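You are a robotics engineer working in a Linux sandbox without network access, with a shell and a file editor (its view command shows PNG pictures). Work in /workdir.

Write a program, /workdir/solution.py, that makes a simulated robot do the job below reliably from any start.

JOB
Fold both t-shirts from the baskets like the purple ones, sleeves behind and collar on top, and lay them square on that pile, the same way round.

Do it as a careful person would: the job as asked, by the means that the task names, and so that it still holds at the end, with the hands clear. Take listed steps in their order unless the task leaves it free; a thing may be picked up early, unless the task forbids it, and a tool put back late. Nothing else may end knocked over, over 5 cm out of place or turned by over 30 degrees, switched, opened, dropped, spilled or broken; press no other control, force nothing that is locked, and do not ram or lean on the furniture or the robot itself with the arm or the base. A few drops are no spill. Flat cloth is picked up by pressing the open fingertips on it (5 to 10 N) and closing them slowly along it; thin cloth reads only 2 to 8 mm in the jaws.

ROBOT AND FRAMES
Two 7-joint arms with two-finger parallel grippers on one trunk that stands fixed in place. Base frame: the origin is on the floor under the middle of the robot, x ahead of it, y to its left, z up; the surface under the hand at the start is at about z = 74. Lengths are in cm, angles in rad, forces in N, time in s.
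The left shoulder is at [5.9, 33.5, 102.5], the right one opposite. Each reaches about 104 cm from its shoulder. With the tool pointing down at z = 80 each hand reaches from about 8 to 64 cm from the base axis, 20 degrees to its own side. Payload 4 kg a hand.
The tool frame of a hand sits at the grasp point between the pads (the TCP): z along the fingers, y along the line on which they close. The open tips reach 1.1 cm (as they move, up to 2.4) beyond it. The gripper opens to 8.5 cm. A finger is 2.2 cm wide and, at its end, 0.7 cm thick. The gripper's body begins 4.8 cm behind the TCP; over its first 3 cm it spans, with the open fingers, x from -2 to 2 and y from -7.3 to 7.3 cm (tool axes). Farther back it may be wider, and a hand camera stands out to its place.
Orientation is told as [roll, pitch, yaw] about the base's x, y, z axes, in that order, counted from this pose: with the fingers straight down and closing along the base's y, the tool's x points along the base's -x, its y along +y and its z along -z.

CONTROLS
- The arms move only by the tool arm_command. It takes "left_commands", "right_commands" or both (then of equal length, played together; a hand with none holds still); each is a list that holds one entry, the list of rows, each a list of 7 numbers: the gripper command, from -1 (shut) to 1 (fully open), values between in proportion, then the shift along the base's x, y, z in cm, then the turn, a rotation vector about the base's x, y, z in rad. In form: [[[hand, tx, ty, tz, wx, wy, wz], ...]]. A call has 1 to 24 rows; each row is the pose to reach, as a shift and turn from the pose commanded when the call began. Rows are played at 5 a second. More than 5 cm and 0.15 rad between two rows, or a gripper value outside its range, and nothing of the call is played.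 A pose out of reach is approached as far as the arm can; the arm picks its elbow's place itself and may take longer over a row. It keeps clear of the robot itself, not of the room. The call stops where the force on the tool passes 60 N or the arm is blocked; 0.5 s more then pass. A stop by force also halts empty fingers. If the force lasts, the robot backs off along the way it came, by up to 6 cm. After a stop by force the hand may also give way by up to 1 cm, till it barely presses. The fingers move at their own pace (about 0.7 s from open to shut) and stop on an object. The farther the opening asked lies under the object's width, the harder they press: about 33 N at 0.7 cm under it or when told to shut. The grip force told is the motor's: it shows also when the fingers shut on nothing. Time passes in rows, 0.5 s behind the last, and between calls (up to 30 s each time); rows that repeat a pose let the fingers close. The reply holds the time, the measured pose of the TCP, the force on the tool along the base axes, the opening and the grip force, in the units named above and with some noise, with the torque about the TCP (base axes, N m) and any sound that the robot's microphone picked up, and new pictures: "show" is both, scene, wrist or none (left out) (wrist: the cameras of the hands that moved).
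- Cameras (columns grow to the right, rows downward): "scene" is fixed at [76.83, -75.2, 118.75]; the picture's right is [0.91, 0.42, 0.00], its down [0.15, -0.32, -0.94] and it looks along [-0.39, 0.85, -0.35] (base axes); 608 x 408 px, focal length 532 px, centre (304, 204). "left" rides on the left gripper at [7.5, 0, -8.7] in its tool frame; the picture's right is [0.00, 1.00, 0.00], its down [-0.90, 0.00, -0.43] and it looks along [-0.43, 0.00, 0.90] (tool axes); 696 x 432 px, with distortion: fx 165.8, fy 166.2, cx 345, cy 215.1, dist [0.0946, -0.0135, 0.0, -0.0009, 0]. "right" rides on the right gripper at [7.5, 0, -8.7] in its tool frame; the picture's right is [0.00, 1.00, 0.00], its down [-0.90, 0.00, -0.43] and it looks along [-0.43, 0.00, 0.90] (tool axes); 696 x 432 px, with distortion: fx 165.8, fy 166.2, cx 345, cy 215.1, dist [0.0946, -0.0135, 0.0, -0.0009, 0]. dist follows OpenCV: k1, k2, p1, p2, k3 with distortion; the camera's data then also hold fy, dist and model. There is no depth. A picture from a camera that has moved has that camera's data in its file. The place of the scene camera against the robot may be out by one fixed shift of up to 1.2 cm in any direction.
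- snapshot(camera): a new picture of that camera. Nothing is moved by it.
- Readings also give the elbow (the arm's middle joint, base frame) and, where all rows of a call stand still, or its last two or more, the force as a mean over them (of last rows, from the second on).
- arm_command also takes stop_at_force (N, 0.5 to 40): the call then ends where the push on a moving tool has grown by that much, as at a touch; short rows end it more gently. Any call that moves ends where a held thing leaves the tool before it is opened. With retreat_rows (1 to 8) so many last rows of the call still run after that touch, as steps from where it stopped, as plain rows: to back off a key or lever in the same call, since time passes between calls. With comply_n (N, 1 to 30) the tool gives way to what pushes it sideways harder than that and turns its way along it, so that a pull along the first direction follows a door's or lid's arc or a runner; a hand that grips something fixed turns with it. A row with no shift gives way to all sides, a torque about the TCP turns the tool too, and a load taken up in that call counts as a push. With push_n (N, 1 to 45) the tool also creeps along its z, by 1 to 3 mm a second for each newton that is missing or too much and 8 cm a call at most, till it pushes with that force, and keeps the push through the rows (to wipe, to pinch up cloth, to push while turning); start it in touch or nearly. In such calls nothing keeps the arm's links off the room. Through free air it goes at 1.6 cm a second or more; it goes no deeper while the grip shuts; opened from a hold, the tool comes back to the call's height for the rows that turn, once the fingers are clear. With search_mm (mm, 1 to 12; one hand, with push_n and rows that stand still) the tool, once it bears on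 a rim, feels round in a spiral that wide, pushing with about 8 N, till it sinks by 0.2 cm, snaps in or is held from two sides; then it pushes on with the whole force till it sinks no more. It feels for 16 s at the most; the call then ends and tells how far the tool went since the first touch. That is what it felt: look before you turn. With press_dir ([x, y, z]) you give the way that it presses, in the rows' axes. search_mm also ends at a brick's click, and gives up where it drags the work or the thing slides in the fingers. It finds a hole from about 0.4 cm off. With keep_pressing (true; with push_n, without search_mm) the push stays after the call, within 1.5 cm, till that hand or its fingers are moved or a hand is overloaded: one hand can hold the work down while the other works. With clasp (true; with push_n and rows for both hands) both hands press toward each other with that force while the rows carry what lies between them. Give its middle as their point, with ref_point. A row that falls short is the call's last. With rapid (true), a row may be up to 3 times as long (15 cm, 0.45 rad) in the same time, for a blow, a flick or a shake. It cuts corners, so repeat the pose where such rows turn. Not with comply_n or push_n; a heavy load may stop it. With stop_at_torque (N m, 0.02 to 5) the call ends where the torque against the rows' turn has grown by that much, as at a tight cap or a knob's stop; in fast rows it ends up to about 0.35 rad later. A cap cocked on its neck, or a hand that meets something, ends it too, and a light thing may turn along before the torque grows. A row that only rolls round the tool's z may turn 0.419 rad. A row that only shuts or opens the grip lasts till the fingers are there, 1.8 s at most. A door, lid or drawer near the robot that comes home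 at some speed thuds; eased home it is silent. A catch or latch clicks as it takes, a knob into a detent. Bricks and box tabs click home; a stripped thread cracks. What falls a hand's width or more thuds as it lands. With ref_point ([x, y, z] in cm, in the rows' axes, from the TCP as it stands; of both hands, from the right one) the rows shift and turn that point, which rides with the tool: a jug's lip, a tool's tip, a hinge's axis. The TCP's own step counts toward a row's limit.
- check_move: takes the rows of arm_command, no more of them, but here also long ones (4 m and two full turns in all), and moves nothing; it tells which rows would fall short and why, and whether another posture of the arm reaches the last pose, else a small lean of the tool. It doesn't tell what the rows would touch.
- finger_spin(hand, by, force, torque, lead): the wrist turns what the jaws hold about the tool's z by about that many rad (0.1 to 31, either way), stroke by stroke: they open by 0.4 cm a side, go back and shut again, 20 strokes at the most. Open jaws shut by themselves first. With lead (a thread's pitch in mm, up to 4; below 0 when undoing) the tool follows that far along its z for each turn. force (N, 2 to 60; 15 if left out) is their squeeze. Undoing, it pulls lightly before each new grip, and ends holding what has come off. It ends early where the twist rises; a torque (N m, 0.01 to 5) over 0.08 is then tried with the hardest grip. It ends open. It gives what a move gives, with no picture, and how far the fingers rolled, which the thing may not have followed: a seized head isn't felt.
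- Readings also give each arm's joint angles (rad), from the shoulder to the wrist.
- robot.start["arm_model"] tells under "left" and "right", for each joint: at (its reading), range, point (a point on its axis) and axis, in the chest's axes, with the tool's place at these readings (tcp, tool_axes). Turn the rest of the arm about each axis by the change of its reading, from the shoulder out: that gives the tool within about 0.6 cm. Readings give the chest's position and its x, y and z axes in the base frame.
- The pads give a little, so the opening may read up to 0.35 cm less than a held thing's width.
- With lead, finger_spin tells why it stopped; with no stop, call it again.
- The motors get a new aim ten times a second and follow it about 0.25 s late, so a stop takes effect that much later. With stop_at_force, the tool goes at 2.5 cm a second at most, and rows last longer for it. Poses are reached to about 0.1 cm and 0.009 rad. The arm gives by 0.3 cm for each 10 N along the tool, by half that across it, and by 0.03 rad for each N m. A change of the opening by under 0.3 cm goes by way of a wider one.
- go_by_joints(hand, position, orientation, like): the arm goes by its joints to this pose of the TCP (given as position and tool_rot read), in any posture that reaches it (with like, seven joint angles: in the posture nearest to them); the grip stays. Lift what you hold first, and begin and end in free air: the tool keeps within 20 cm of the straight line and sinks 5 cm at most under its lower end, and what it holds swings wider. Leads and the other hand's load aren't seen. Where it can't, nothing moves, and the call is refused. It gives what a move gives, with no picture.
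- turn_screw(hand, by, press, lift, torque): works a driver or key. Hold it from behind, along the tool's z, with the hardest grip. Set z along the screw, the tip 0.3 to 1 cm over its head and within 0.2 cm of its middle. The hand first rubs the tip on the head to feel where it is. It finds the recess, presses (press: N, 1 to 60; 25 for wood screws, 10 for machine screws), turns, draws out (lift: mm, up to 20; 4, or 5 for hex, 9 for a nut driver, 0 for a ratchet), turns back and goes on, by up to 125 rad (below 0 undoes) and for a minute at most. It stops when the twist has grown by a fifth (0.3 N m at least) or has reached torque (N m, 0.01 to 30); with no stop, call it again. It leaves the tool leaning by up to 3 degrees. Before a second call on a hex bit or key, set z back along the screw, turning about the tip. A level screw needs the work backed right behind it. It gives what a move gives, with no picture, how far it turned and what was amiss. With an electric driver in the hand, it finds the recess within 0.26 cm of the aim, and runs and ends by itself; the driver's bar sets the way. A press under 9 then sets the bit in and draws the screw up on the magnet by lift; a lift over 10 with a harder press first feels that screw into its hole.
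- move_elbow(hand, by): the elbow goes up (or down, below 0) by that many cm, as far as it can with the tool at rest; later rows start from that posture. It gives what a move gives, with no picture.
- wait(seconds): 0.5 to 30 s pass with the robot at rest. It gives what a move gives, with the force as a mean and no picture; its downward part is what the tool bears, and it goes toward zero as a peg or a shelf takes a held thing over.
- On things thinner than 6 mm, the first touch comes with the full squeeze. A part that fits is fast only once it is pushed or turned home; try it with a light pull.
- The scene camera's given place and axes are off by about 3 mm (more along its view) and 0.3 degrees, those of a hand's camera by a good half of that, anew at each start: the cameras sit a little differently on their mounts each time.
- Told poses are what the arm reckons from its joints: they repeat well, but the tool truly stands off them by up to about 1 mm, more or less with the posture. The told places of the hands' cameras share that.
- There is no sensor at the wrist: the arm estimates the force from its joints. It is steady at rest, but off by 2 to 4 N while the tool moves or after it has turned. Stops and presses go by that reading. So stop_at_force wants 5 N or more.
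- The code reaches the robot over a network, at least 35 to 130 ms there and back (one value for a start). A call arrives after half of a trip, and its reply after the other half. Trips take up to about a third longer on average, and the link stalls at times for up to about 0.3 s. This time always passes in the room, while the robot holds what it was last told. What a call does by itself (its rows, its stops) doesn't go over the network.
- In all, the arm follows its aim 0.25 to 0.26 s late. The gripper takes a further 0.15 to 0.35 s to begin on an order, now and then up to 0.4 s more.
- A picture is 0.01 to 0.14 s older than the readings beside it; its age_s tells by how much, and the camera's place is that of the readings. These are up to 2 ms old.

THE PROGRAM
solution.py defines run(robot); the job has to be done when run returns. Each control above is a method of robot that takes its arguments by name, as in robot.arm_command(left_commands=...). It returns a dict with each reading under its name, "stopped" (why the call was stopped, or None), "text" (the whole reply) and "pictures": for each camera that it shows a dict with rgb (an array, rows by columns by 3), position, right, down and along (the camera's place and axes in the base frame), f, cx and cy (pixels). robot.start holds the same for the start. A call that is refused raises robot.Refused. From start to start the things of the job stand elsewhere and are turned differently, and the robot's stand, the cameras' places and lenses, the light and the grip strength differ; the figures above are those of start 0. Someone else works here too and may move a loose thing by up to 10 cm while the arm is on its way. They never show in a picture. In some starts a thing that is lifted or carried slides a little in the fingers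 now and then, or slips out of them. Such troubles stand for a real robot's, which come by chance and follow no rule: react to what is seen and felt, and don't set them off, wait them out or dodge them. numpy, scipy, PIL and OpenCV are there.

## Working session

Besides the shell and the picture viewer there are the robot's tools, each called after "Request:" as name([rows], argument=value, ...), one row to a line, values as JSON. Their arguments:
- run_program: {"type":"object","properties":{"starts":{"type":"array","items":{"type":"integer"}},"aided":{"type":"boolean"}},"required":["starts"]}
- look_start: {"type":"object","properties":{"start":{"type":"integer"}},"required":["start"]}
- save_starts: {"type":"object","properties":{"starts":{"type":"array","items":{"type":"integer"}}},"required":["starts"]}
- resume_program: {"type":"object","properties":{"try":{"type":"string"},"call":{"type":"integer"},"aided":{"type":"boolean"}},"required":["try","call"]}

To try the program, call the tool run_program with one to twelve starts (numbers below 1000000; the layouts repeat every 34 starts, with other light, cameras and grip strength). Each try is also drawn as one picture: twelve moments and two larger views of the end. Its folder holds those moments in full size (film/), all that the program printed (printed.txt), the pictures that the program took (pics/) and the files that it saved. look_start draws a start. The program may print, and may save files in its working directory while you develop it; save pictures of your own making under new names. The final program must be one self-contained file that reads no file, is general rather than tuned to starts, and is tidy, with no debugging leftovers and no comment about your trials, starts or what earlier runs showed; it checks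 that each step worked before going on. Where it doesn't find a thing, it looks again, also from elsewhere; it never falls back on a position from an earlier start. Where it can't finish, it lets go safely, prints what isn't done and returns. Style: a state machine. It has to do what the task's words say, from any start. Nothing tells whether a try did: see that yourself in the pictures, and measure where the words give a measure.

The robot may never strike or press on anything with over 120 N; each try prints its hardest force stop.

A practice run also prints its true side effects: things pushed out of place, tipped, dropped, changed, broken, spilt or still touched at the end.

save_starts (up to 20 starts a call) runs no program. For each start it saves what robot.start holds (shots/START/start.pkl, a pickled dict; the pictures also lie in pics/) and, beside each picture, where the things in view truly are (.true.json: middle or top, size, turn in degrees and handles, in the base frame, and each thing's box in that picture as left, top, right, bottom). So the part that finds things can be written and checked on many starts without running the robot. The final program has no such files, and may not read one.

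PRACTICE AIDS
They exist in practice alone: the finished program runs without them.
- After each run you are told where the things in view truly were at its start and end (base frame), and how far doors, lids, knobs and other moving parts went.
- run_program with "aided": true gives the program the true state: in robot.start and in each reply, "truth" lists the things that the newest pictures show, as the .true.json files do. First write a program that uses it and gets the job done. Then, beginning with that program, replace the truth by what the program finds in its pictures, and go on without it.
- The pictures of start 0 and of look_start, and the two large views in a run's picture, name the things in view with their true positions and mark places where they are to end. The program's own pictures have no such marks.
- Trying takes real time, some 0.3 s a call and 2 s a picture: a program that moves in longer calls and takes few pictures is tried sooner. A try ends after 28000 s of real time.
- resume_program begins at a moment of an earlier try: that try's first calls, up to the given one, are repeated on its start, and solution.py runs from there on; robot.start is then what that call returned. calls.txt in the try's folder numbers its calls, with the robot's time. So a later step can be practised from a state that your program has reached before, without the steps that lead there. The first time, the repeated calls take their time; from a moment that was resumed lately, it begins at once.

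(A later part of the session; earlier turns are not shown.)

```bash
cd /workdir; sed -n 1,420p src/p3_job.py
```

```text
# ---------------------------------------------------------------- the job

CONE_HEADING, CONE_LENGTH = 142.0, 48.0
FOLDED_WIDTHS, FOLDED_LENGTH = vec(18.4, 16.8), 22.7
PINCH_WIDTH, PINCH_INSET, FOLD_GRIP = 3.0, 1.2, 4.0
SIDE_ALLOWANCE, CROSS_ALLOWANCE = vec(2.1, 0.5), 2.2
PRESS = {"push_n": 7, "press_dir": [0, 0, -1]}


class Job:
    """The states of the job. Each does one step, checks it and returns the next state."""

    def __init__(self, robot):
        self.robot, self.arms = robot, Arms(robot)
        self.front = self.wall = self.table = self.near = self.middle = None
        self.pile = self.pile_home = self.basket_home = self.package = self.top_hue = None
        self.baskets, self.waiting = {}, list(HANDS)
        self.shirt = self.hem = self.body = None
        self.ends, self.face_up = [], False
        self.lays = self.hem_lays = self.misses = self.restarts = 0
        self.fallback, self.pile_fetched = self.survey, False

    # ------------------------------------------------------------ looking

    def note_obstacles(self):
        wall = Box(vec(60, self.wall + 48), 0.0, (300, 100), 300.0)
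        rims = [part for basket in self.baskets.values() for part in basket.walls()]
        self.arms.obstacles = [box for box in [wall, self.pile, self.package] + rims if box]

    def safe_height(self):
        return (self.pile.top if self.pile else PILE_TOP) + 7

    def go_to(self, poses):
        """Takes empty hands to poses in the air."""
        self.arms.move(self.arms.way_to(poses, self.safe_height()))
        for hand in poses:
            self.arms.straighten(hand)

    def parked(self, hand):
        """A pose in which a hand is out of the other's way."""
        y = min(max(self.middle + 42, 45), self.wall - 14) if hand == "left" else min(self.middle - 42, -45)
        return pose((44, y), 106, 0, OPEN)

    def viewpoints(self, places, z):
        """The best poses from which some hands look down on their places, and their cost."""
        return self.arms.choose({hand: view_options(places[hand], z) if hand in places else (self.parked(hand)[None], 0.0) for hand in HANDS})

    def look_at(self, places, z=TABLE):
        self.go_to(self.viewpoints(places, z)[0])
        return self.arms.pictures(places)

    def look_over(self, centre, z=TABLE):
        """Pictures from above a place, by both hands if both get there, else by the nearer one."""
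        places = {hand: centre + vec(0, 11 * SIDE[hand]) for hand in HANDS}
        if self.viewpoints(places, z)[1] > 75:
            places = {min(HANDS, key=lambda hand: length(centre - self.arms.shoulder[hand][:2])): centre}
        return self.look_at(places, z)

    def shirt_in(self, pictures, centre, span, z=TABLE + 0.6):
        """The shirt that is being folded, as far as it shows in these pictures."""
        view = TopView(pictures, z, centre, span)
        for side in self.waiting[1:]:
            view.seen &= ~view.covered_by(self.baskets[side], 0.5)
        if self.top_hue is not None:
            view.rgb[view.covered_by(self.pile, 5.0) & (np.abs(hue(view.rgb) - self.top_hue) < 0.17)] = 0
        return find_shirt(view, self.table, self.baskets.values())

    def see_shirt(self, expected=None):
        """Looks for the shirt where it is expected, then all over the table."""
        work = vec(self.near + 19, self.middle)
        places = [work if expected is None else expected, work, self.baskets[self.waiting[0]].centre, self.pile.centre]
        for place in places:
            shirt = self.shirt_in(self.look_over(place), place + vec(8, 0), (90, 120))
            if shirt and self.pile.distance(shirt.centre) < 0:
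                shirt = self.shirt_in(self.look_over(shirt.centre), shirt.centre, 80, self.pile.top + 1.0)
            elif shirt and length(shirt.centre - place) > 19:
                shirt = self.shirt_in(self.look_over(shirt.centre), shirt.centre, 80)
            if shirt:
                return shirt
        raise Trouble("the shirt was not found")

    def see_basket(self, side):
        known = self.baskets[side]
        for ahead, inward in ((-3, 0), (-10, 14), (8, 14)):
            pictures = self.look_at({side: known.centre + vec(ahead, -SIDE[side] * inward)}, TABLE - 6)
            found = find_basket(pictures, known.centre, 12)
            if found:
                self.baskets[side] = found
                self.note_obstacles()
                return pictures
        raise Trouble("a basket was not found")

    def watching(self, hand, y):
        """A pose from which a hand's camera sees the sides of the pile."""
        shoulder = self.arms.shoulder[hand][:2]
        offset = vec(self.pile.centre[0] - 26, min(y, self.wall - 15)) - shoulder
        xy = shoulder + unit(offset) * np.clip(length(offset), 32, 80)
        sight = self.pile.centre - xy
        return pose(xy, 104, heading(sight), OPEN, unit(sight) * (heading(vec(104 - TABLE, length(sight))) - 12))

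    def see_pile(self):
        for left, right in ((24, -24), (12, -36), (-8, -45)):
            y = self.pile.centre[1]
            self.go_to(self.arms.eased({"left": self.watching("left", y + left), "right": self.watching("right", y + right)}))
            if self.read_pile(self.arms.pictures(), 12, 30):
                return
        raise Trouble("the pile was not found")

    def read_pile(self, pictures, reach, swing):
        found = find_pile(pictures, self.pile, reach, swing)
        self.pile = found or self.pile
        self.note_obstacles()
        return found is not None

    # ------------------------------------------------------------ getting ready

    def survey(self):
        """Finds the table, the wall, the pile and both baskets."""
        first = [self.robot.start["pictures"][hand] for hand in HANDS]
        heaps = find_heaps(first)
        x = min(heap[0] for heap in heaps) - 5 if heaps else self.arms.at["left"][0]
        y = max([heap[1] for heap in heaps] + [self.arms.at["left"][1]]) - 12
        for ahead, apart in ((0, 48), (-10, 40), (10, 55), (20, 40)):
            places = {"left": (x + ahead, y), "right": (x + ahead, y - apart)}
            self.go_to(self.arms.eased({hand: pose(np.maximum(xy, (47, -np.inf)), 110, 0, OPEN, (15, 0)) for hand, xy in places.items()}))
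            pictures = self.arms.pictures()
            if self.read_table(first, pictures):
                self.note_obstacles()
                return self.make_room
        raise Trouble("the pile and the two baskets were not all found")

    def read_table(self, earlier, pictures):
        purple, baskets = find_purple(pictures), find_baskets(pictures)
        if purple is None or baskets is None:
            return False
        pile = find_pile(pictures, Box(purple, 0.0, PILE_SIZE, PILE_TOP), 8, 45)
        front = find_table_edge(earlier + pictures, 0, -1, (0, -80), (min(basket.centre[0] for basket in baskets) - 8, 110))
        wall = find_table_edge(pictures, 1, 1, (0, purple[1] + 9), (130, purple[1] + 45))
        if any(thing is None for thing in (pile, front, wall)):
            return False
        self.pile, self.front, self.wall, self.baskets = pile, front, wall, dict(zip(HANDS, baskets))
        self.table = Box(vec(front + TABLE_DEPTH / 2 - 2, wall - 103), 0.0, (TABLE_DEPTH - 5, 200))
        self.arms.wall, self.near = wall, np.clip(30, front + 2, front + 6)
        self.middle = baskets[0].corners()[:, 1].min() - 24
        return True

    def make_room(self):
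        """Slides the right-hand basket aside, so that a shirt can lie between the two."""
        self.fallback = self.make_room
        if self.basket_home is None:
            self.see_basket("right")
            self.basket_home = self.baskets["right"]
        aside = min(self.basket_home.centre[1], self.middle - 24 - BASKET_SIZE[1] / 2)
        self.slide_basket(replace(self.basket_home, centre=vec(self.front + 15, aside), angle=0.0))
        return self.next_shirt

    def slide_basket(self, goal):
        """Takes the right-hand basket by its inner wall and slides it to a place."""
        arms, hand = self.arms, "right"
        for _ in range(4):
            basket = self.baskets[hand]
            turn = wrap(goal.angle - basket.angle, 180)
            if length(goal.centre - basket.centre) < 1.8 and abs(turn) < 6:
                return
            grip, end = (box.point(0, BASKET_SIZE[1] / 2 - 0.2) for box in (basket, goal))
            arms.obstacles = [box for box in arms.obstacles if basket.distance(box.centre) > 0]
            options = pinch_options(grip, BASKET_TOP - 2.4, basket.angle, 3.6, twist_cost=1000)
            q = arms.choose({hand: arms.suited(hand, options, (end - grip, turn))})[0][hand]
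            arms.move(arms.way_to({hand: changed(q, rise=3.5)}, self.safe_height()))
            arms.move([{hand: q}], stop_at_force=12)
            arms.move([{hand: changed(q, width=0)}])
            if arms.holds(hand):
                q = changed(q, end - grip, turn=turn)
                arms.move([{hand: changed(q, width=0)}], step=2.5)
                self.baskets[hand] = goal
            arms.move([{hand: q}])
            self.see_basket(hand)
        raise Trouble("the basket would not go to its place")

    # ------------------------------------------------------------ handling cloth

    def carry(self, choices, route, step=4.4, careful=False):
        """Pinches the cloth by the best of several sets of options, and takes it along a route."""
        arms = self.arms

        def whole_route(grips):
            above = {hand: changed(q, rise=6.0 if careful else 1.0) for hand, q in grips.items()}
            return [arms.way_to(above, self.safe_height()), route({hand: changed(q, width=0) for hand, q in grips.items()})]

        grips, (approach, path) = arms.plan(choices, whole_route)
        arms.move(approach)
        if careful:
            arms.move([{hand: changed(q, rise=1.0) for hand, q in grips.items()}], stop_at_force=12)
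        arms.move([{hand: arms.at[hand] for hand in grips}], least_rows=3, **PRESS)
        arms.move([{hand: changed(arms.at[hand], width=0) for hand in grips}], **PRESS)
        if not all(arms.holds(hand) for hand in grips):
            self.misses += 1
            self.let_go(grips)
            raise Trouble("the fingers shut on nothing")
        self.misses = 0
        arms.move(path, step)
        if not all(arms.holds(hand) for hand in grips):
            raise Trouble("the cloth slipped out")
        return list(grips)

    def let_go(self, hands, back=(0.0, 0.0)):
        opened = {hand: changed(self.arms.at[hand], width=3.5) for hand in hands}
        clear = {hand: changed(q, back, rise=1.5) for hand, q in opened.items()}
        self.arms.move([opened] * 3 + [clear, self.arms.eased({hand: changed(q, rise=6) for hand, q in clear.items()})])

    def tip_options(self, tip, inset=PINCH_INSET):
        """Ways to pinch a tip of the shirt, closing across the way it points."""
        outward, places = self.shirt.outward(tip), self.shirt.inner_points(1.2)
        rims = [part for basket in self.baskets.values() for part in basket.walls()]
        room = np.min([box.distance(places) for box in rims] + [np.abs(self.pile.distance(places)), places[:, 0] - self.front + 0.8], 0)
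        xy = places[(length(places - tip + (inset + min(self.misses, 4)) * outward) + 10 * np.maximum(2.8 - room, 0)).argmin()]
        in_basket = any(basket.distance(xy) < 0 for basket in self.baskets.values())
        level = self.pile.top if self.pile.distance(xy) < 0 else TABLE + 0.5 * in_basket
        return pinch_options(xy, level, wrap(heading(outward), 180), PINCH_WIDTH, twist_cost=0.5)

    # ------------------------------------------------------------ spreading a shirt

    def next_shirt(self):
        if not self.waiting:
            return self.tidy_up
        self.fallback, self.ends = self.inspect, []
        self.lays = self.hem_lays = self.restarts = 0
        side = self.waiting[0]
        self.shirt = self.shirt_in(self.see_basket(side), self.baskets[side].centre, 50, TABLE + 1.5)
        return self.lay_by_one_end if self.shirt else self.inspect

    def inspect(self):
        """Looks at how the shirt lies and picks the step that brings it nearer to lying flat and face down."""
        self.fallback, self.lays = self.inspect, self.lays + 1
        if self.lays > 45:
            return self.give_up
        self.shirt = self.see_shirt()
        self.hem = find_hem(self.shirt, self.front)
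        if self.hem:
            self.face_up |= self.shirt.shows_print() and self.shirt.span(self.hem)[0] < 7 - SHIRT_LENGTH
            self.body = flat_body(self.shirt, self.hem, 18.3 if self.hem_lays < 3 else 14.0)
            wished = vec(self.near + SHIRT_LENGTH / 2, self.middle)
            if self.body and not self.face_up and abs(self.body.angle) < 9 and length(self.body.centre - wished) < 5:
                return self.fold_sides
            if self.hem_lays < 6:
                return self.lay_by_hem
        self.hem_lays, self.face_up = 0, False
        return self.lay_by_two_ends if self.ends else self.lay_by_one_end

    def hanging_route(self, hand, q, turn):
        """Lifts the shirt by one point till it hangs, and draws it out across the table.

        While the pile stands in the way, the shirt is set down in front of it instead."""
        end = vec(max(self.front + 7, 34), self.middle + 13)
        top = end - CONE_LENGTH * towards(CONE_HEADING)
        if self.pile_fetched:
            top = end = vec(max(self.front + 16, 36), self.middle)
        at = lambda xy, z, share=1.0: {hand: pose(xy, z, q[YAW] + turn * share)}
        lifted = np.maximum(q[:2], (38, -np.inf))
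        wishes = [{hand: changed(q, z=max(q[2], 98))}, at(lifted, 128, 0.2), at((lifted + top) / 2, 128, 0.7), at(top, 124),
                  at(end, TABLE + (7 if self.pile_fetched else 2))]
        return self.arms.through({hand: q}, wishes)

    def lay_by_one_end(self):
        arms, shirt = self.arms, self.shirt
        tips = shirt.tips()
        tip = tips[(length(tips - shirt.centre) - 8 * (tips[:, 0] < self.front + 2) - 0.5 * np.maximum(tips[:, 0] - 85, 0)).argmax()]
        hand = min(HANDS, key=lambda hand: length(tip - arms.shoulder[hand][:2]))
        turn = wrap(CONE_HEADING - heading(shirt.outward(tip)))
        turns = lambda yaw: turn + 360 * np.round((arms.bearing(hand, vec(self.near + 20, self.middle)) - yaw - turn) / 360)
        poses, costs = self.tip_options(tip, 1.6)
        options = arms.windable(hand, (poses, costs), vec(self.near + 20, self.middle), turns(poses[:, YAW]))
        self.go_to({OTHER[hand]: self.parked(OTHER[hand])})
        self.carry([{hand: options}], lambda grips: self.hanging_route(hand, grips[hand], turns(grips[hand][YAW])), careful=True)
        return self.drop_ends([hand], [2])

    def drop_ends(self, hands, credits):
        """Lets go and notes where; a credit tells how often that end of the shirt may yet be taken again."""
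        self.ends = [(self.arms.at[hand][:2], credit) for hand, credit in zip(hands, credits)]
        self.let_go(hands)
        return self.return_pile if self.pile_fetched else self.inspect

    def next_ends(self):
        """The end of the shirt that is taken again, its credit, and the end that hung lowest."""
        tips = self.shirt.tips()
        if len(self.ends) == 1:
            (kept, credit), way = self.ends[0], towards(CONE_HEADING)
            spans = length(tips - kept)
            base = tips[spans > spans.max() - 7]
            lowest = base[(base @ rotated(way, 90.0)).argmax()]
        else:
            (first, _), (second, _) = self.ends
            lowest = tips[np.abs((tips - first) @ rotated(unit(second - first), 90.0)).argmax()]
            kept, credit = max(self.ends, key=lambda end: length(end[0] - lowest) + 30 * (end[1] > 0))
        around = self.shirt.outline[length(self.shirt.outline - kept) < 6]
        if len(around) == 0:
            raise Trouble("the shirt does not lie where it was let go")
        return around[(around @ unit(kept - self.shirt.centre)).argmax()], credit, lowest

    def pair_route(self, grips, turn, stations):
        """Takes two held points along stations (middle, height, distance apart), their line turning at first."""
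        left, right = (grips[hand][:2] for hand in HANDS)
        lifted = {hand: changed(q, rise=12) for hand, q in grips.items()}
        first, z, apart = stations[0]
        halfway = ((left + right) / 4 + first / 2, (z + TABLE + 12) / 2, min(apart, length(left - right)))
        wishes = [lifted]
        for share, (centre, z, apart) in [(0.5, halfway)] + [(1.0, station) for station in stations]:
            half = apart / 2 * towards(heading(left - right) + share * turn)
            wishes.append({hand: changed(q, centre + SIDE[hand] * half - q[:2], z=z, turn=share * turn) for hand, q in grips.items()})
        return wishes

    def lay_by_two_ends(self):
        """Hangs the shirt between an end that was held before and the end that then hung lowest."""
        kept, credit, lowest = self.next_ends()
        points = dict(zip(HANDS, sorted((kept, lowest), key=lambda point: -point[1])))
        apart, turn = length(kept - lowest) - 1.0, wrap(90 - heading(points["left"] - points["right"]))
        self.ends = []
        if apart < 30:
            return self.lay_by_one_end
        at = lambda ahead, z, most=99: (vec(self.near + ahead, self.middle), z, min(apart, most))
        stations = [at(28, 114), at(37, 110), at(20, 93), at(5, 80, 41)]

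        def route(grips):
            wishes = self.pair_route(grips, turn, stations)
            return self.arms.through(grips, wishes[:1] + [{hand: q * UPRIGHT for hand, q in wish.items()} for wish in wishes[1:]])

        ends = {hand: vec(self.near + 20, self.middle + 20 * SIDE[hand]) for hand in HANDS}
        self.carry([{hand: self.arms.windable(hand, self.tip_options(points[hand]), ends[hand], turn) for hand in HANDS}], route, careful=True)
        return self.drop_ends(HANDS, [credit - 1 if points[hand] is kept else 2 for hand in HANDS])

    def lay_by_hem(self):
        """Hangs the shirt from its hem and lays it flat; if the hands would have to cross, a quarter turn comes first."""
        hem, arms = self.hem, self.arms
        turn = wrap(180 * self.face_up - hem.angle)
        crossing = abs(turn) > 112
        way = -1 if self.face_up != crossing else 1
        corners = {hand: hem.point(-PINCH_INSET, way * SIDE[hand] * (hem.size[1] / 2 - PINCH_INSET + 0.3)) for hand in HANDS}
        apart = np.clip(hem.size[1] - 1.0, 27.0, 29.0)
        if crossing:
            turn = wrap(turn + 180) - 90
            stations = [(vec(self.near + 22, self.middle + aside), z, apart) for aside, z in ((14, 119), (15, 105), (-14, TABLE + 1.8))]
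        else:
            profile = ((4, 119), (-1, 117), (10, 106.5), (23, 93.5), (35, 82), (40, 77), (42.5, TABLE + 1.6))
            stations = [(vec(self.near + ahead, self.middle), z, apart) for ahead, z in profile]
        last = {hand: stations[-1][0] + SIDE[hand] * apart / 2 * unit(rotated(corners["left"] - corners["right"], turn)) for hand in HANDS}
        options = {hand: arms.suited(hand, pinch_options(corners[hand], TABLE, wrap(hem.angle, 180), PINCH_WIDTH, twist_cost=0.4),
                                     (last[hand] - corners[hand], turn)) for hand in HANDS}
        self.hem_lays, self.face_up = self.hem_lays + 1, False
        self.carry([options], lambda grips: arms.through(grips, self.pair_route(grips, turn, stations)))
        self.face_up = crossing and way > 0
        return self.drop_ends(HANDS, [2, 2])

    # ------------------------------------------------------------ folding

    def fold(self, points, angle, travels, way, lean, height):
        """Pinches two points and turns the cloth over, each point going its own distance in one direction."""
        arms = self.arms

        def travel_of(q):
            """Jaws that close across the way of the fold leave a loop, which takes up cloth."""
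            loop = np.interp(abs(wrap(q[YAW] + 90 - heading(way), 180)), (8, 52), (0, 4.8))
            return travels[length(np.subtract(points, q[:2])).argmin()] - loop

        def route(grips):
            travel = {hand: travel_of(q) for hand, q in grips.items()}
            ends = arms.eased({hand: pitched(changed(q, way * travel[hand], height), -way, max(lean + q[TILT] @ way, 0))
                               for hand, q in grips.items()})
            arc = lambda hand, turned: changed(grips[hand] + (ends[hand] - grips[hand]) * (1 - np.cos(turned)) / 2,
                                               rise=0.36 * travel[hand] * np.sin(turned))
            return [arms.eased({hand: arc(hand, turned) for hand in HANDS}) for turned in np.pi * np.arange(1, 6) / 6] + [ends]

        choices = [{hand: arms.suited(hand, pinch_options(points[index], TABLE, angle, PINCH_WIDTH), (way * (travels[index] - 3), 0))
                    for hand, index in zip(HANDS, order)} for order in ((0, 1), (1, 0))]
        self.ends = []
        self.let_go(self.carry(choices, route, step=2.5))

    def leeway(self):
        """How far a measure may be off; a little more is let pass with each new beginning."""
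        return min(1.7 + 0.25 * self.restarts, 2.5)

    def fold_sides(self):
        """Folds each side with its sleeve onto the back, a little further at the hem so that it will not show."""
        body, folds = self.body, FOLDED_WIDTHS / 2 + 0.2
        stations = vec(12.0, body.size[0] - 2.5) - body.size[0] / 2
        for side, end in ((1, 1), (-1, 0)):
            reaches = side * self.shirt.extents(body, 0, stations)[end] - PINCH_INSET
            points = [body.point(along, side * reach) for along, reach in zip(stations, reaches)]
            self.fold(points, body.angle, 2 * (reaches - folds) - SIDE_ALLOWANCE, -side * towards(body.angle + 90), 25.0, 1.6)
            self.shirt = self.see_shirt()
            errors = side * self.shirt.extents(body, 0, stations)[end] - folds
            if np.abs(errors).max() > self.leeway() + 0.7:
                self.restarts += 1
                raise Trouble("a side did not fold where it should")
            folds = folds - 0.6 * errors
        return self.fold_across

    def fold_across(self):
        """Folds the lower half onto the upper."""
        strip = self.shirt.rectangle(self.body.angle)
        collar = self.shirt.extents(strip, 1, np.arange(-7.0, 7.1, 2.0))[0].min()
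        along = strip.size[0] / 2 - 1.6
        sides = self.shirt.extents(strip, 0, [along - 1])[:, 0] + vec(1, -1) * PINCH_INSET
        travel = 2 * (along - collar - FOLDED_LENGTH) - CROSS_ALLOWANCE
        self.fold([strip.point(along, across) for across in sides], strip.angle, [travel] * 2, -towards(strip.angle), 35.0, 4.0)
        self.package = Box(strip.point(collar + FOLDED_LENGTH / 2, 0), strip.angle, PILE_SIZE, TABLE + 4.5)
        return self.check_package

    def check_package(self):
        """Checks that the folded shirt lies face down, square and of the pile's size."""
        self.fallback, place = self.check_package, self.package
        shirt = self.shirt_in(self.look_over(place.centre, TABLE - 8), place.centre, 70, TABLE + 1.2)
        if shirt is None or shirt.shows_print():
            return self.start_over
        package = shirt.rectangle(place.angle)
        misfit = np.abs(np.subtract(package.size, PILE_SIZE) + vec(0.9, 0.4)).max()
        if misfit > self.leeway() or shirt.overhang(package) > self.leeway() or abs(wrap(package.angle - place.angle)) > 25:
            return self.start_over
        self.package = replace(package, top=place.top)
```

```bash
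cd /workdir; sed -n 420,900p src/p3_job.py
```

```text
        self.package = replace(package, top=place.top)
        return self.fetch_pile

    def start_over(self):
        """Clears the table for folding the shirt anew: the shirt comes off the pile's way, the pile goes back."""
        self.fallback, self.package, self.ends = self.start_over, None, []
        self.restarts += 1
        self.note_obstacles()
        if not self.pile_fetched:
            return self.inspect
        self.shirt = self.see_shirt()
        in_the_way = self.shirt.outline[:, 0].max() > self.pile.corners()[:, 0].min() - 1
        return self.lay_by_one_end if in_the_way else self.return_pile

    # ------------------------------------------------------------ moving the pile

    def pushing(self, hand, box, along, side, gap, before, stiffness):
        """The best station with one hand's shut fingers against the lowest shirt of the pile and the other watching."""
        xy = box.point(along, side * (PILE_SIZE[1] / 2 + PAD_HALF_WIDTH + gap))
        ahead, inward, twist = combinations(np.arange(0, 67, 3), np.arange(0, 31, 3), np.arange(-120, 121, 15)).T
        tilts = rotated(np.column_stack([ahead, -side * inward]), box.angle)
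        change = 0.5 * length(tilts - before[TILT]) + np.abs(box.angle + twist - before[YAW])
        costs = 0.3 * ahead + np.abs(inward - 15) + 0.2 * np.abs(twist - 80 * side) + stiffness * change
        present, self.pile = self.pile, box
        self.note_obstacles()
        view = self.watching(OTHER[hand], box.centre[1] + 10 * side - 40 * SIDE[hand])
        poses, costs = variations(pose(xy, TABLE + 0.45, box.angle), tilts, twist, costs)
        poses[:, 2] += PAD_HALF_WIDTH * np.sin(np.radians(length(tilts)))
        best = self.arms.choose({hand: (poses, costs), OTHER[hand]: free_options(view)})
        self.pile = present
        self.note_obstacles()
        return best

    def slide_pile(self, goal):
        """Pushes the pile sideways to a place in short strokes, steering by where the push is set."""
        arms, stance = self.arms, None
        for _ in range(16):
            pile = self.pile
            aside = pile.local(goal.centre)[1]
            if abs(aside) < 1.5 or (stance and aside * stance[1] > 0):
                break
            side, stroke = -np.sign(aside), min(abs(aside), 8.0)
            drift = np.clip(pile.local(goal.centre)[0] / max(min(abs(aside), 12), 4), -0.25, 0.25)
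            turn = np.clip(0.8 * (goal.angle - pile.angle), -stroke, stroke)
            along = np.clip(-side * 60 * np.radians(turn) / stroke, -3, 3) - drift * PILE_SIZE[1] / 2
            then = replace(pile, centre=pile.point(drift * stroke, -side * stroke), angle=pile.angle + turn)
            plans = []
            for hand in HANDS:
                in_touch = stance == (hand, side)
                start, cost = self.pushing(hand, pile, along, side, 0.7 if in_touch else 1.3, arms.at[hand], 0.6 if in_touch else 0.05)
                end, more = self.pushing(hand, then, along, side, 0.0, start[hand], 0.6)
                plans.append((cost + more + 150 * (hand == "right"), hand, start, end))
            _, hand, start, end = min(plans, key=lambda plan: plan[0])
            if stance != (hand, side):
                self.leave_pile(stance)
                arms.move(arms.way_to({**start, hand: changed(start[hand], z=pile.top + 1)}, self.safe_height()))
                arms.move([start], stop_at_force=12)
            stance = hand, side
            arms.move([start, end], step=2.0, stop_at_force=25)
            self.pile = then
            if not self.read_pile(arms.pictures(), 4, 15):
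                self.leave_pile(stance)
                stance = None
                self.see_pile()
        self.leave_pile(stance)

    def leave_pile(self, stance):
        if stance:
            hand, side = stance
            clear = {hand: changed(self.arms.at[hand], 1.2 * side * towards(self.pile.angle + 90))}
            self.arms.move([clear, self.arms.lifted(clear, self.safe_height())])

    def fetch_pile(self):
        """Slides the pile toward the middle, no further than both hands need to lay the shirt on it."""
        self.see_pile()
        self.pile_home = self.pile_home or self.pile
        for _ in range(3):
            places = [replace(self.pile_home, centre=vec(self.pile_home.centre[0], self.pile.centre[1] - shift)) for shift in range(0, 70, 3)]
            if self.stacking(self.pile)[0] < 25:
                return self.stack
            goal = next((place for place in places if self.stacking(place)[0] < 14), None) or min(places, key=lambda place: self.stacking(place)[0])
            self.pile_fetched = True
            self.slide_pile(replace(goal, centre=goal.centre - vec(0, 1.5)))
            self.see_pile()
        return self.stack

    def return_pile(self):
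        """Slides the pile back; while a shirt is still to come, it leaves room for a hand by the wall."""
        self.fallback, home = self.return_pile, self.pile_home
        goal = replace(home, centre=np.minimum(home.centre, (np.inf, self.wall - 22))) if self.waiting else home
        for _ in range(3):
            self.see_pile()
            if abs(self.pile.centre[1] - goal.centre[1]) < 2.0:
                self.pile_fetched = False
                return self.inspect if self.lays else self.next_shirt
            self.slide_pile(goal)
        raise Trouble("the pile would not go back to its place")

    # ------------------------------------------------------------ stacking

    def over_pile(self, pile, hand, along, z, lean, pitch):
        """A hand that holds a corner of the package's fold, camera outward, at a place along the pile."""
        q = pose(pile.point(along, SIDE[hand] * FOLD_GRIP), z, pile.angle + 90 * SIDE[hand], 0,
                 -SIDE[hand] * lean * towards(pile.angle + 90))
        return pitched(q, towards(pile.angle), pitch)

    def stacking(self, pile, beyond=-0.5):
        """The cost of laying the package on a pile from that far beyond its edge; each hand's lean, first and last pitch."""
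        arms, span = self.arms, self.package.size[0]
        present, self.pile = self.pile, pile
        self.note_obstacles()
        leans, pitches = np.arange(-35, 46, 5), np.arange(25, 96, 10)
        stances, total = {hand: [leans] for hand in HANDS}, 0
        for along, rise in ((span / 2 + beyond, span), (2 - span / 2, 3.5)):
            balls, costs = {}, {}
            for hand in HANDS:
                poses = np.array([self.over_pile(pile, hand, along, pile.top + rise, *angles) for angles in combinations(leans, pitches)])
                filled, hindrance = arms.hindrance(hand, poses)
                askew = np.abs(heading(poses[:, TILT]) - arms.bearing(hand, poses) - 3)
                table = (hindrance + 0.1 * askew).reshape(len(leans), -1) + 0.2 * np.abs(pitches - 55)
                best = table.argmin(1)
                balls[hand], costs[hand] = filled[np.arange(len(leans)) * len(pitches) + best], table.min(1)
                stances[hand].append(pitches[best])
            total += costs["left"][:, None] + costs["right"] + 0.3 * np.array([arms.crowding(balls["right"], one) for one in balls["left"]])
        self.pile = present
        self.note_obstacles()
        picked = np.unravel_index(total.argmin(), total.shape)
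        return total.min(), {hand: np.array(stances[hand])[:, index] for hand, index in zip(HANDS, picked)}

    def stack(self):
        """Lifts the package by its fold and lays it on the pile, collar first, which turns it face up."""
        arms, pile, package = self.arms, self.pile, self.package
        beyond = min((2.5, 1.5, 0.5, -0.5), key=lambda beyond: self.stacking(pile, beyond)[0] - 4 * beyond)
        span, stance, options = package.size[0], self.stacking(pile, beyond)[1], {}
        for hand in HANDS:
            xy = package.point(span / 2 - 1.3, SIDE[hand] * FOLD_GRIP)
            poses, costs = pinch_options(xy, TABLE + 0.4, package.angle + 90 * SIDE[hand], 4.5, -stance[hand][0], 2.0)
            options[hand] = poses, costs + 100 * (np.abs(poses[:, YAW] - package.angle - 90 * SIDE[hand]) > 90)
        over = lambda along, rise, share: {hand: self.over_pile(pile, hand, along, pile.top + rise, lean, last + share * (first - last))
                                           for hand, (lean, first, last) in stance.items()}
        lay = [over(span / 2 + beyond, span + 3, 1), over(span / 2 + beyond, span - 3, 1), over(beyond / 2, span / 2, 0.5),
               over(4.3 - span / 2, 4.2, 0), over(1.6 - span / 2, 2.0, 0)]

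        def route(grips):
            lifts = [{hand: changed(q, -back * towards(package.angle), rise) for hand, q in grips.items()} for back, rise in ((2, 8), (7, 18))]
            raised = {hand: changed(q, z=pile.top + span + 3) for hand, q in lifts[-1].items()}
            return arms.through(grips, lifts + [raised, lay[0]])[:-1] + lay

        self.fallback = self.check_stack
        arms.obstacles = [box for box in arms.obstacles if box is not package]
        self.let_go(self.carry([options], route, step=3.0), -2.5 * towards(pile.angle))
        return self.check_stack

    def check_stack(self):
        """Checks that the shirt lies face up and square on the pile, within its edges."""
        pile = self.pile
        shirt = self.shirt_in(self.look_over(pile.centre, pile.top - 8), pile.centre, 70, pile.top + 1.0)
        if shirt is None or pile.distance(shirt.centre) > 0:
            return self.check_package
        laid = shirt.rectangle(pile.angle)
        off_edges = np.abs(np.abs(pile.local(laid.corners())) - np.divide(PILE_SIZE, 2)).max()
        off_size = np.abs(np.subtract(laid.size, PILE_SIZE)).max()
        if not shirt.shows_print() or max(off_edges - 0.5, off_size, shirt.overhang(laid) + 0.5) > self.leeway() + 0.8:
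            return self.start_over
        self.pile, self.package = replace(pile, top=pile.top + FOLDED_HEIGHT), None
        self.top_hue, self.lays = np.median(hue(shirt.colours())), 0
        self.waiting.pop(0)
        self.note_obstacles()
        return self.return_pile if self.pile_fetched else self.next_shirt

    # ------------------------------------------------------------ ending, and mending what went wrong

    def tidy_up(self):
        self.fallback = self.tidy_up
        self.see_basket("right")
        self.slide_basket(self.basket_home)
        self.go_to({hand: self.parked(hand) for hand in HANDS})
        print("Both shirts lie folded on the pile.")

    def recover(self):
        """Puts down what is held and goes back to the last state that begins with a look."""
        arms = self.arms
        holding = [hand for hand in HANDS if arms.holds(hand)]
        self.ends = []
        if not holding or self.fallback in (self.make_room, self.tidy_up):
            self.let_go(HANDS)
            return self.fallback
        hand, self.package = holding[0], None
        self.let_go([OTHER[hand]])
        self.go_to({OTHER[hand]: self.parked(OTHER[hand])})
        self.fallback = self.start_over
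        arms.move(self.hanging_route(hand, arms.at[hand], 0.0))
        return self.drop_ends([hand], [2])

    def give_up(self):
        self.let_go(HANDS)
        print(f"Not done: {len(self.waiting)} of the 2 shirts do not lie folded on the pile.")


def run(robot):
    job = Job(robot)
    state, troubles = job.survey, 0
    while state:
        try:
            state = state()
        except (Trouble, robot.Refused) as trouble:
            print(f"{state.__name__}: {trouble}")
            troubles += 1
            state = job.recover if troubles < 25 else job.give_up if troubles == 25 else None
```

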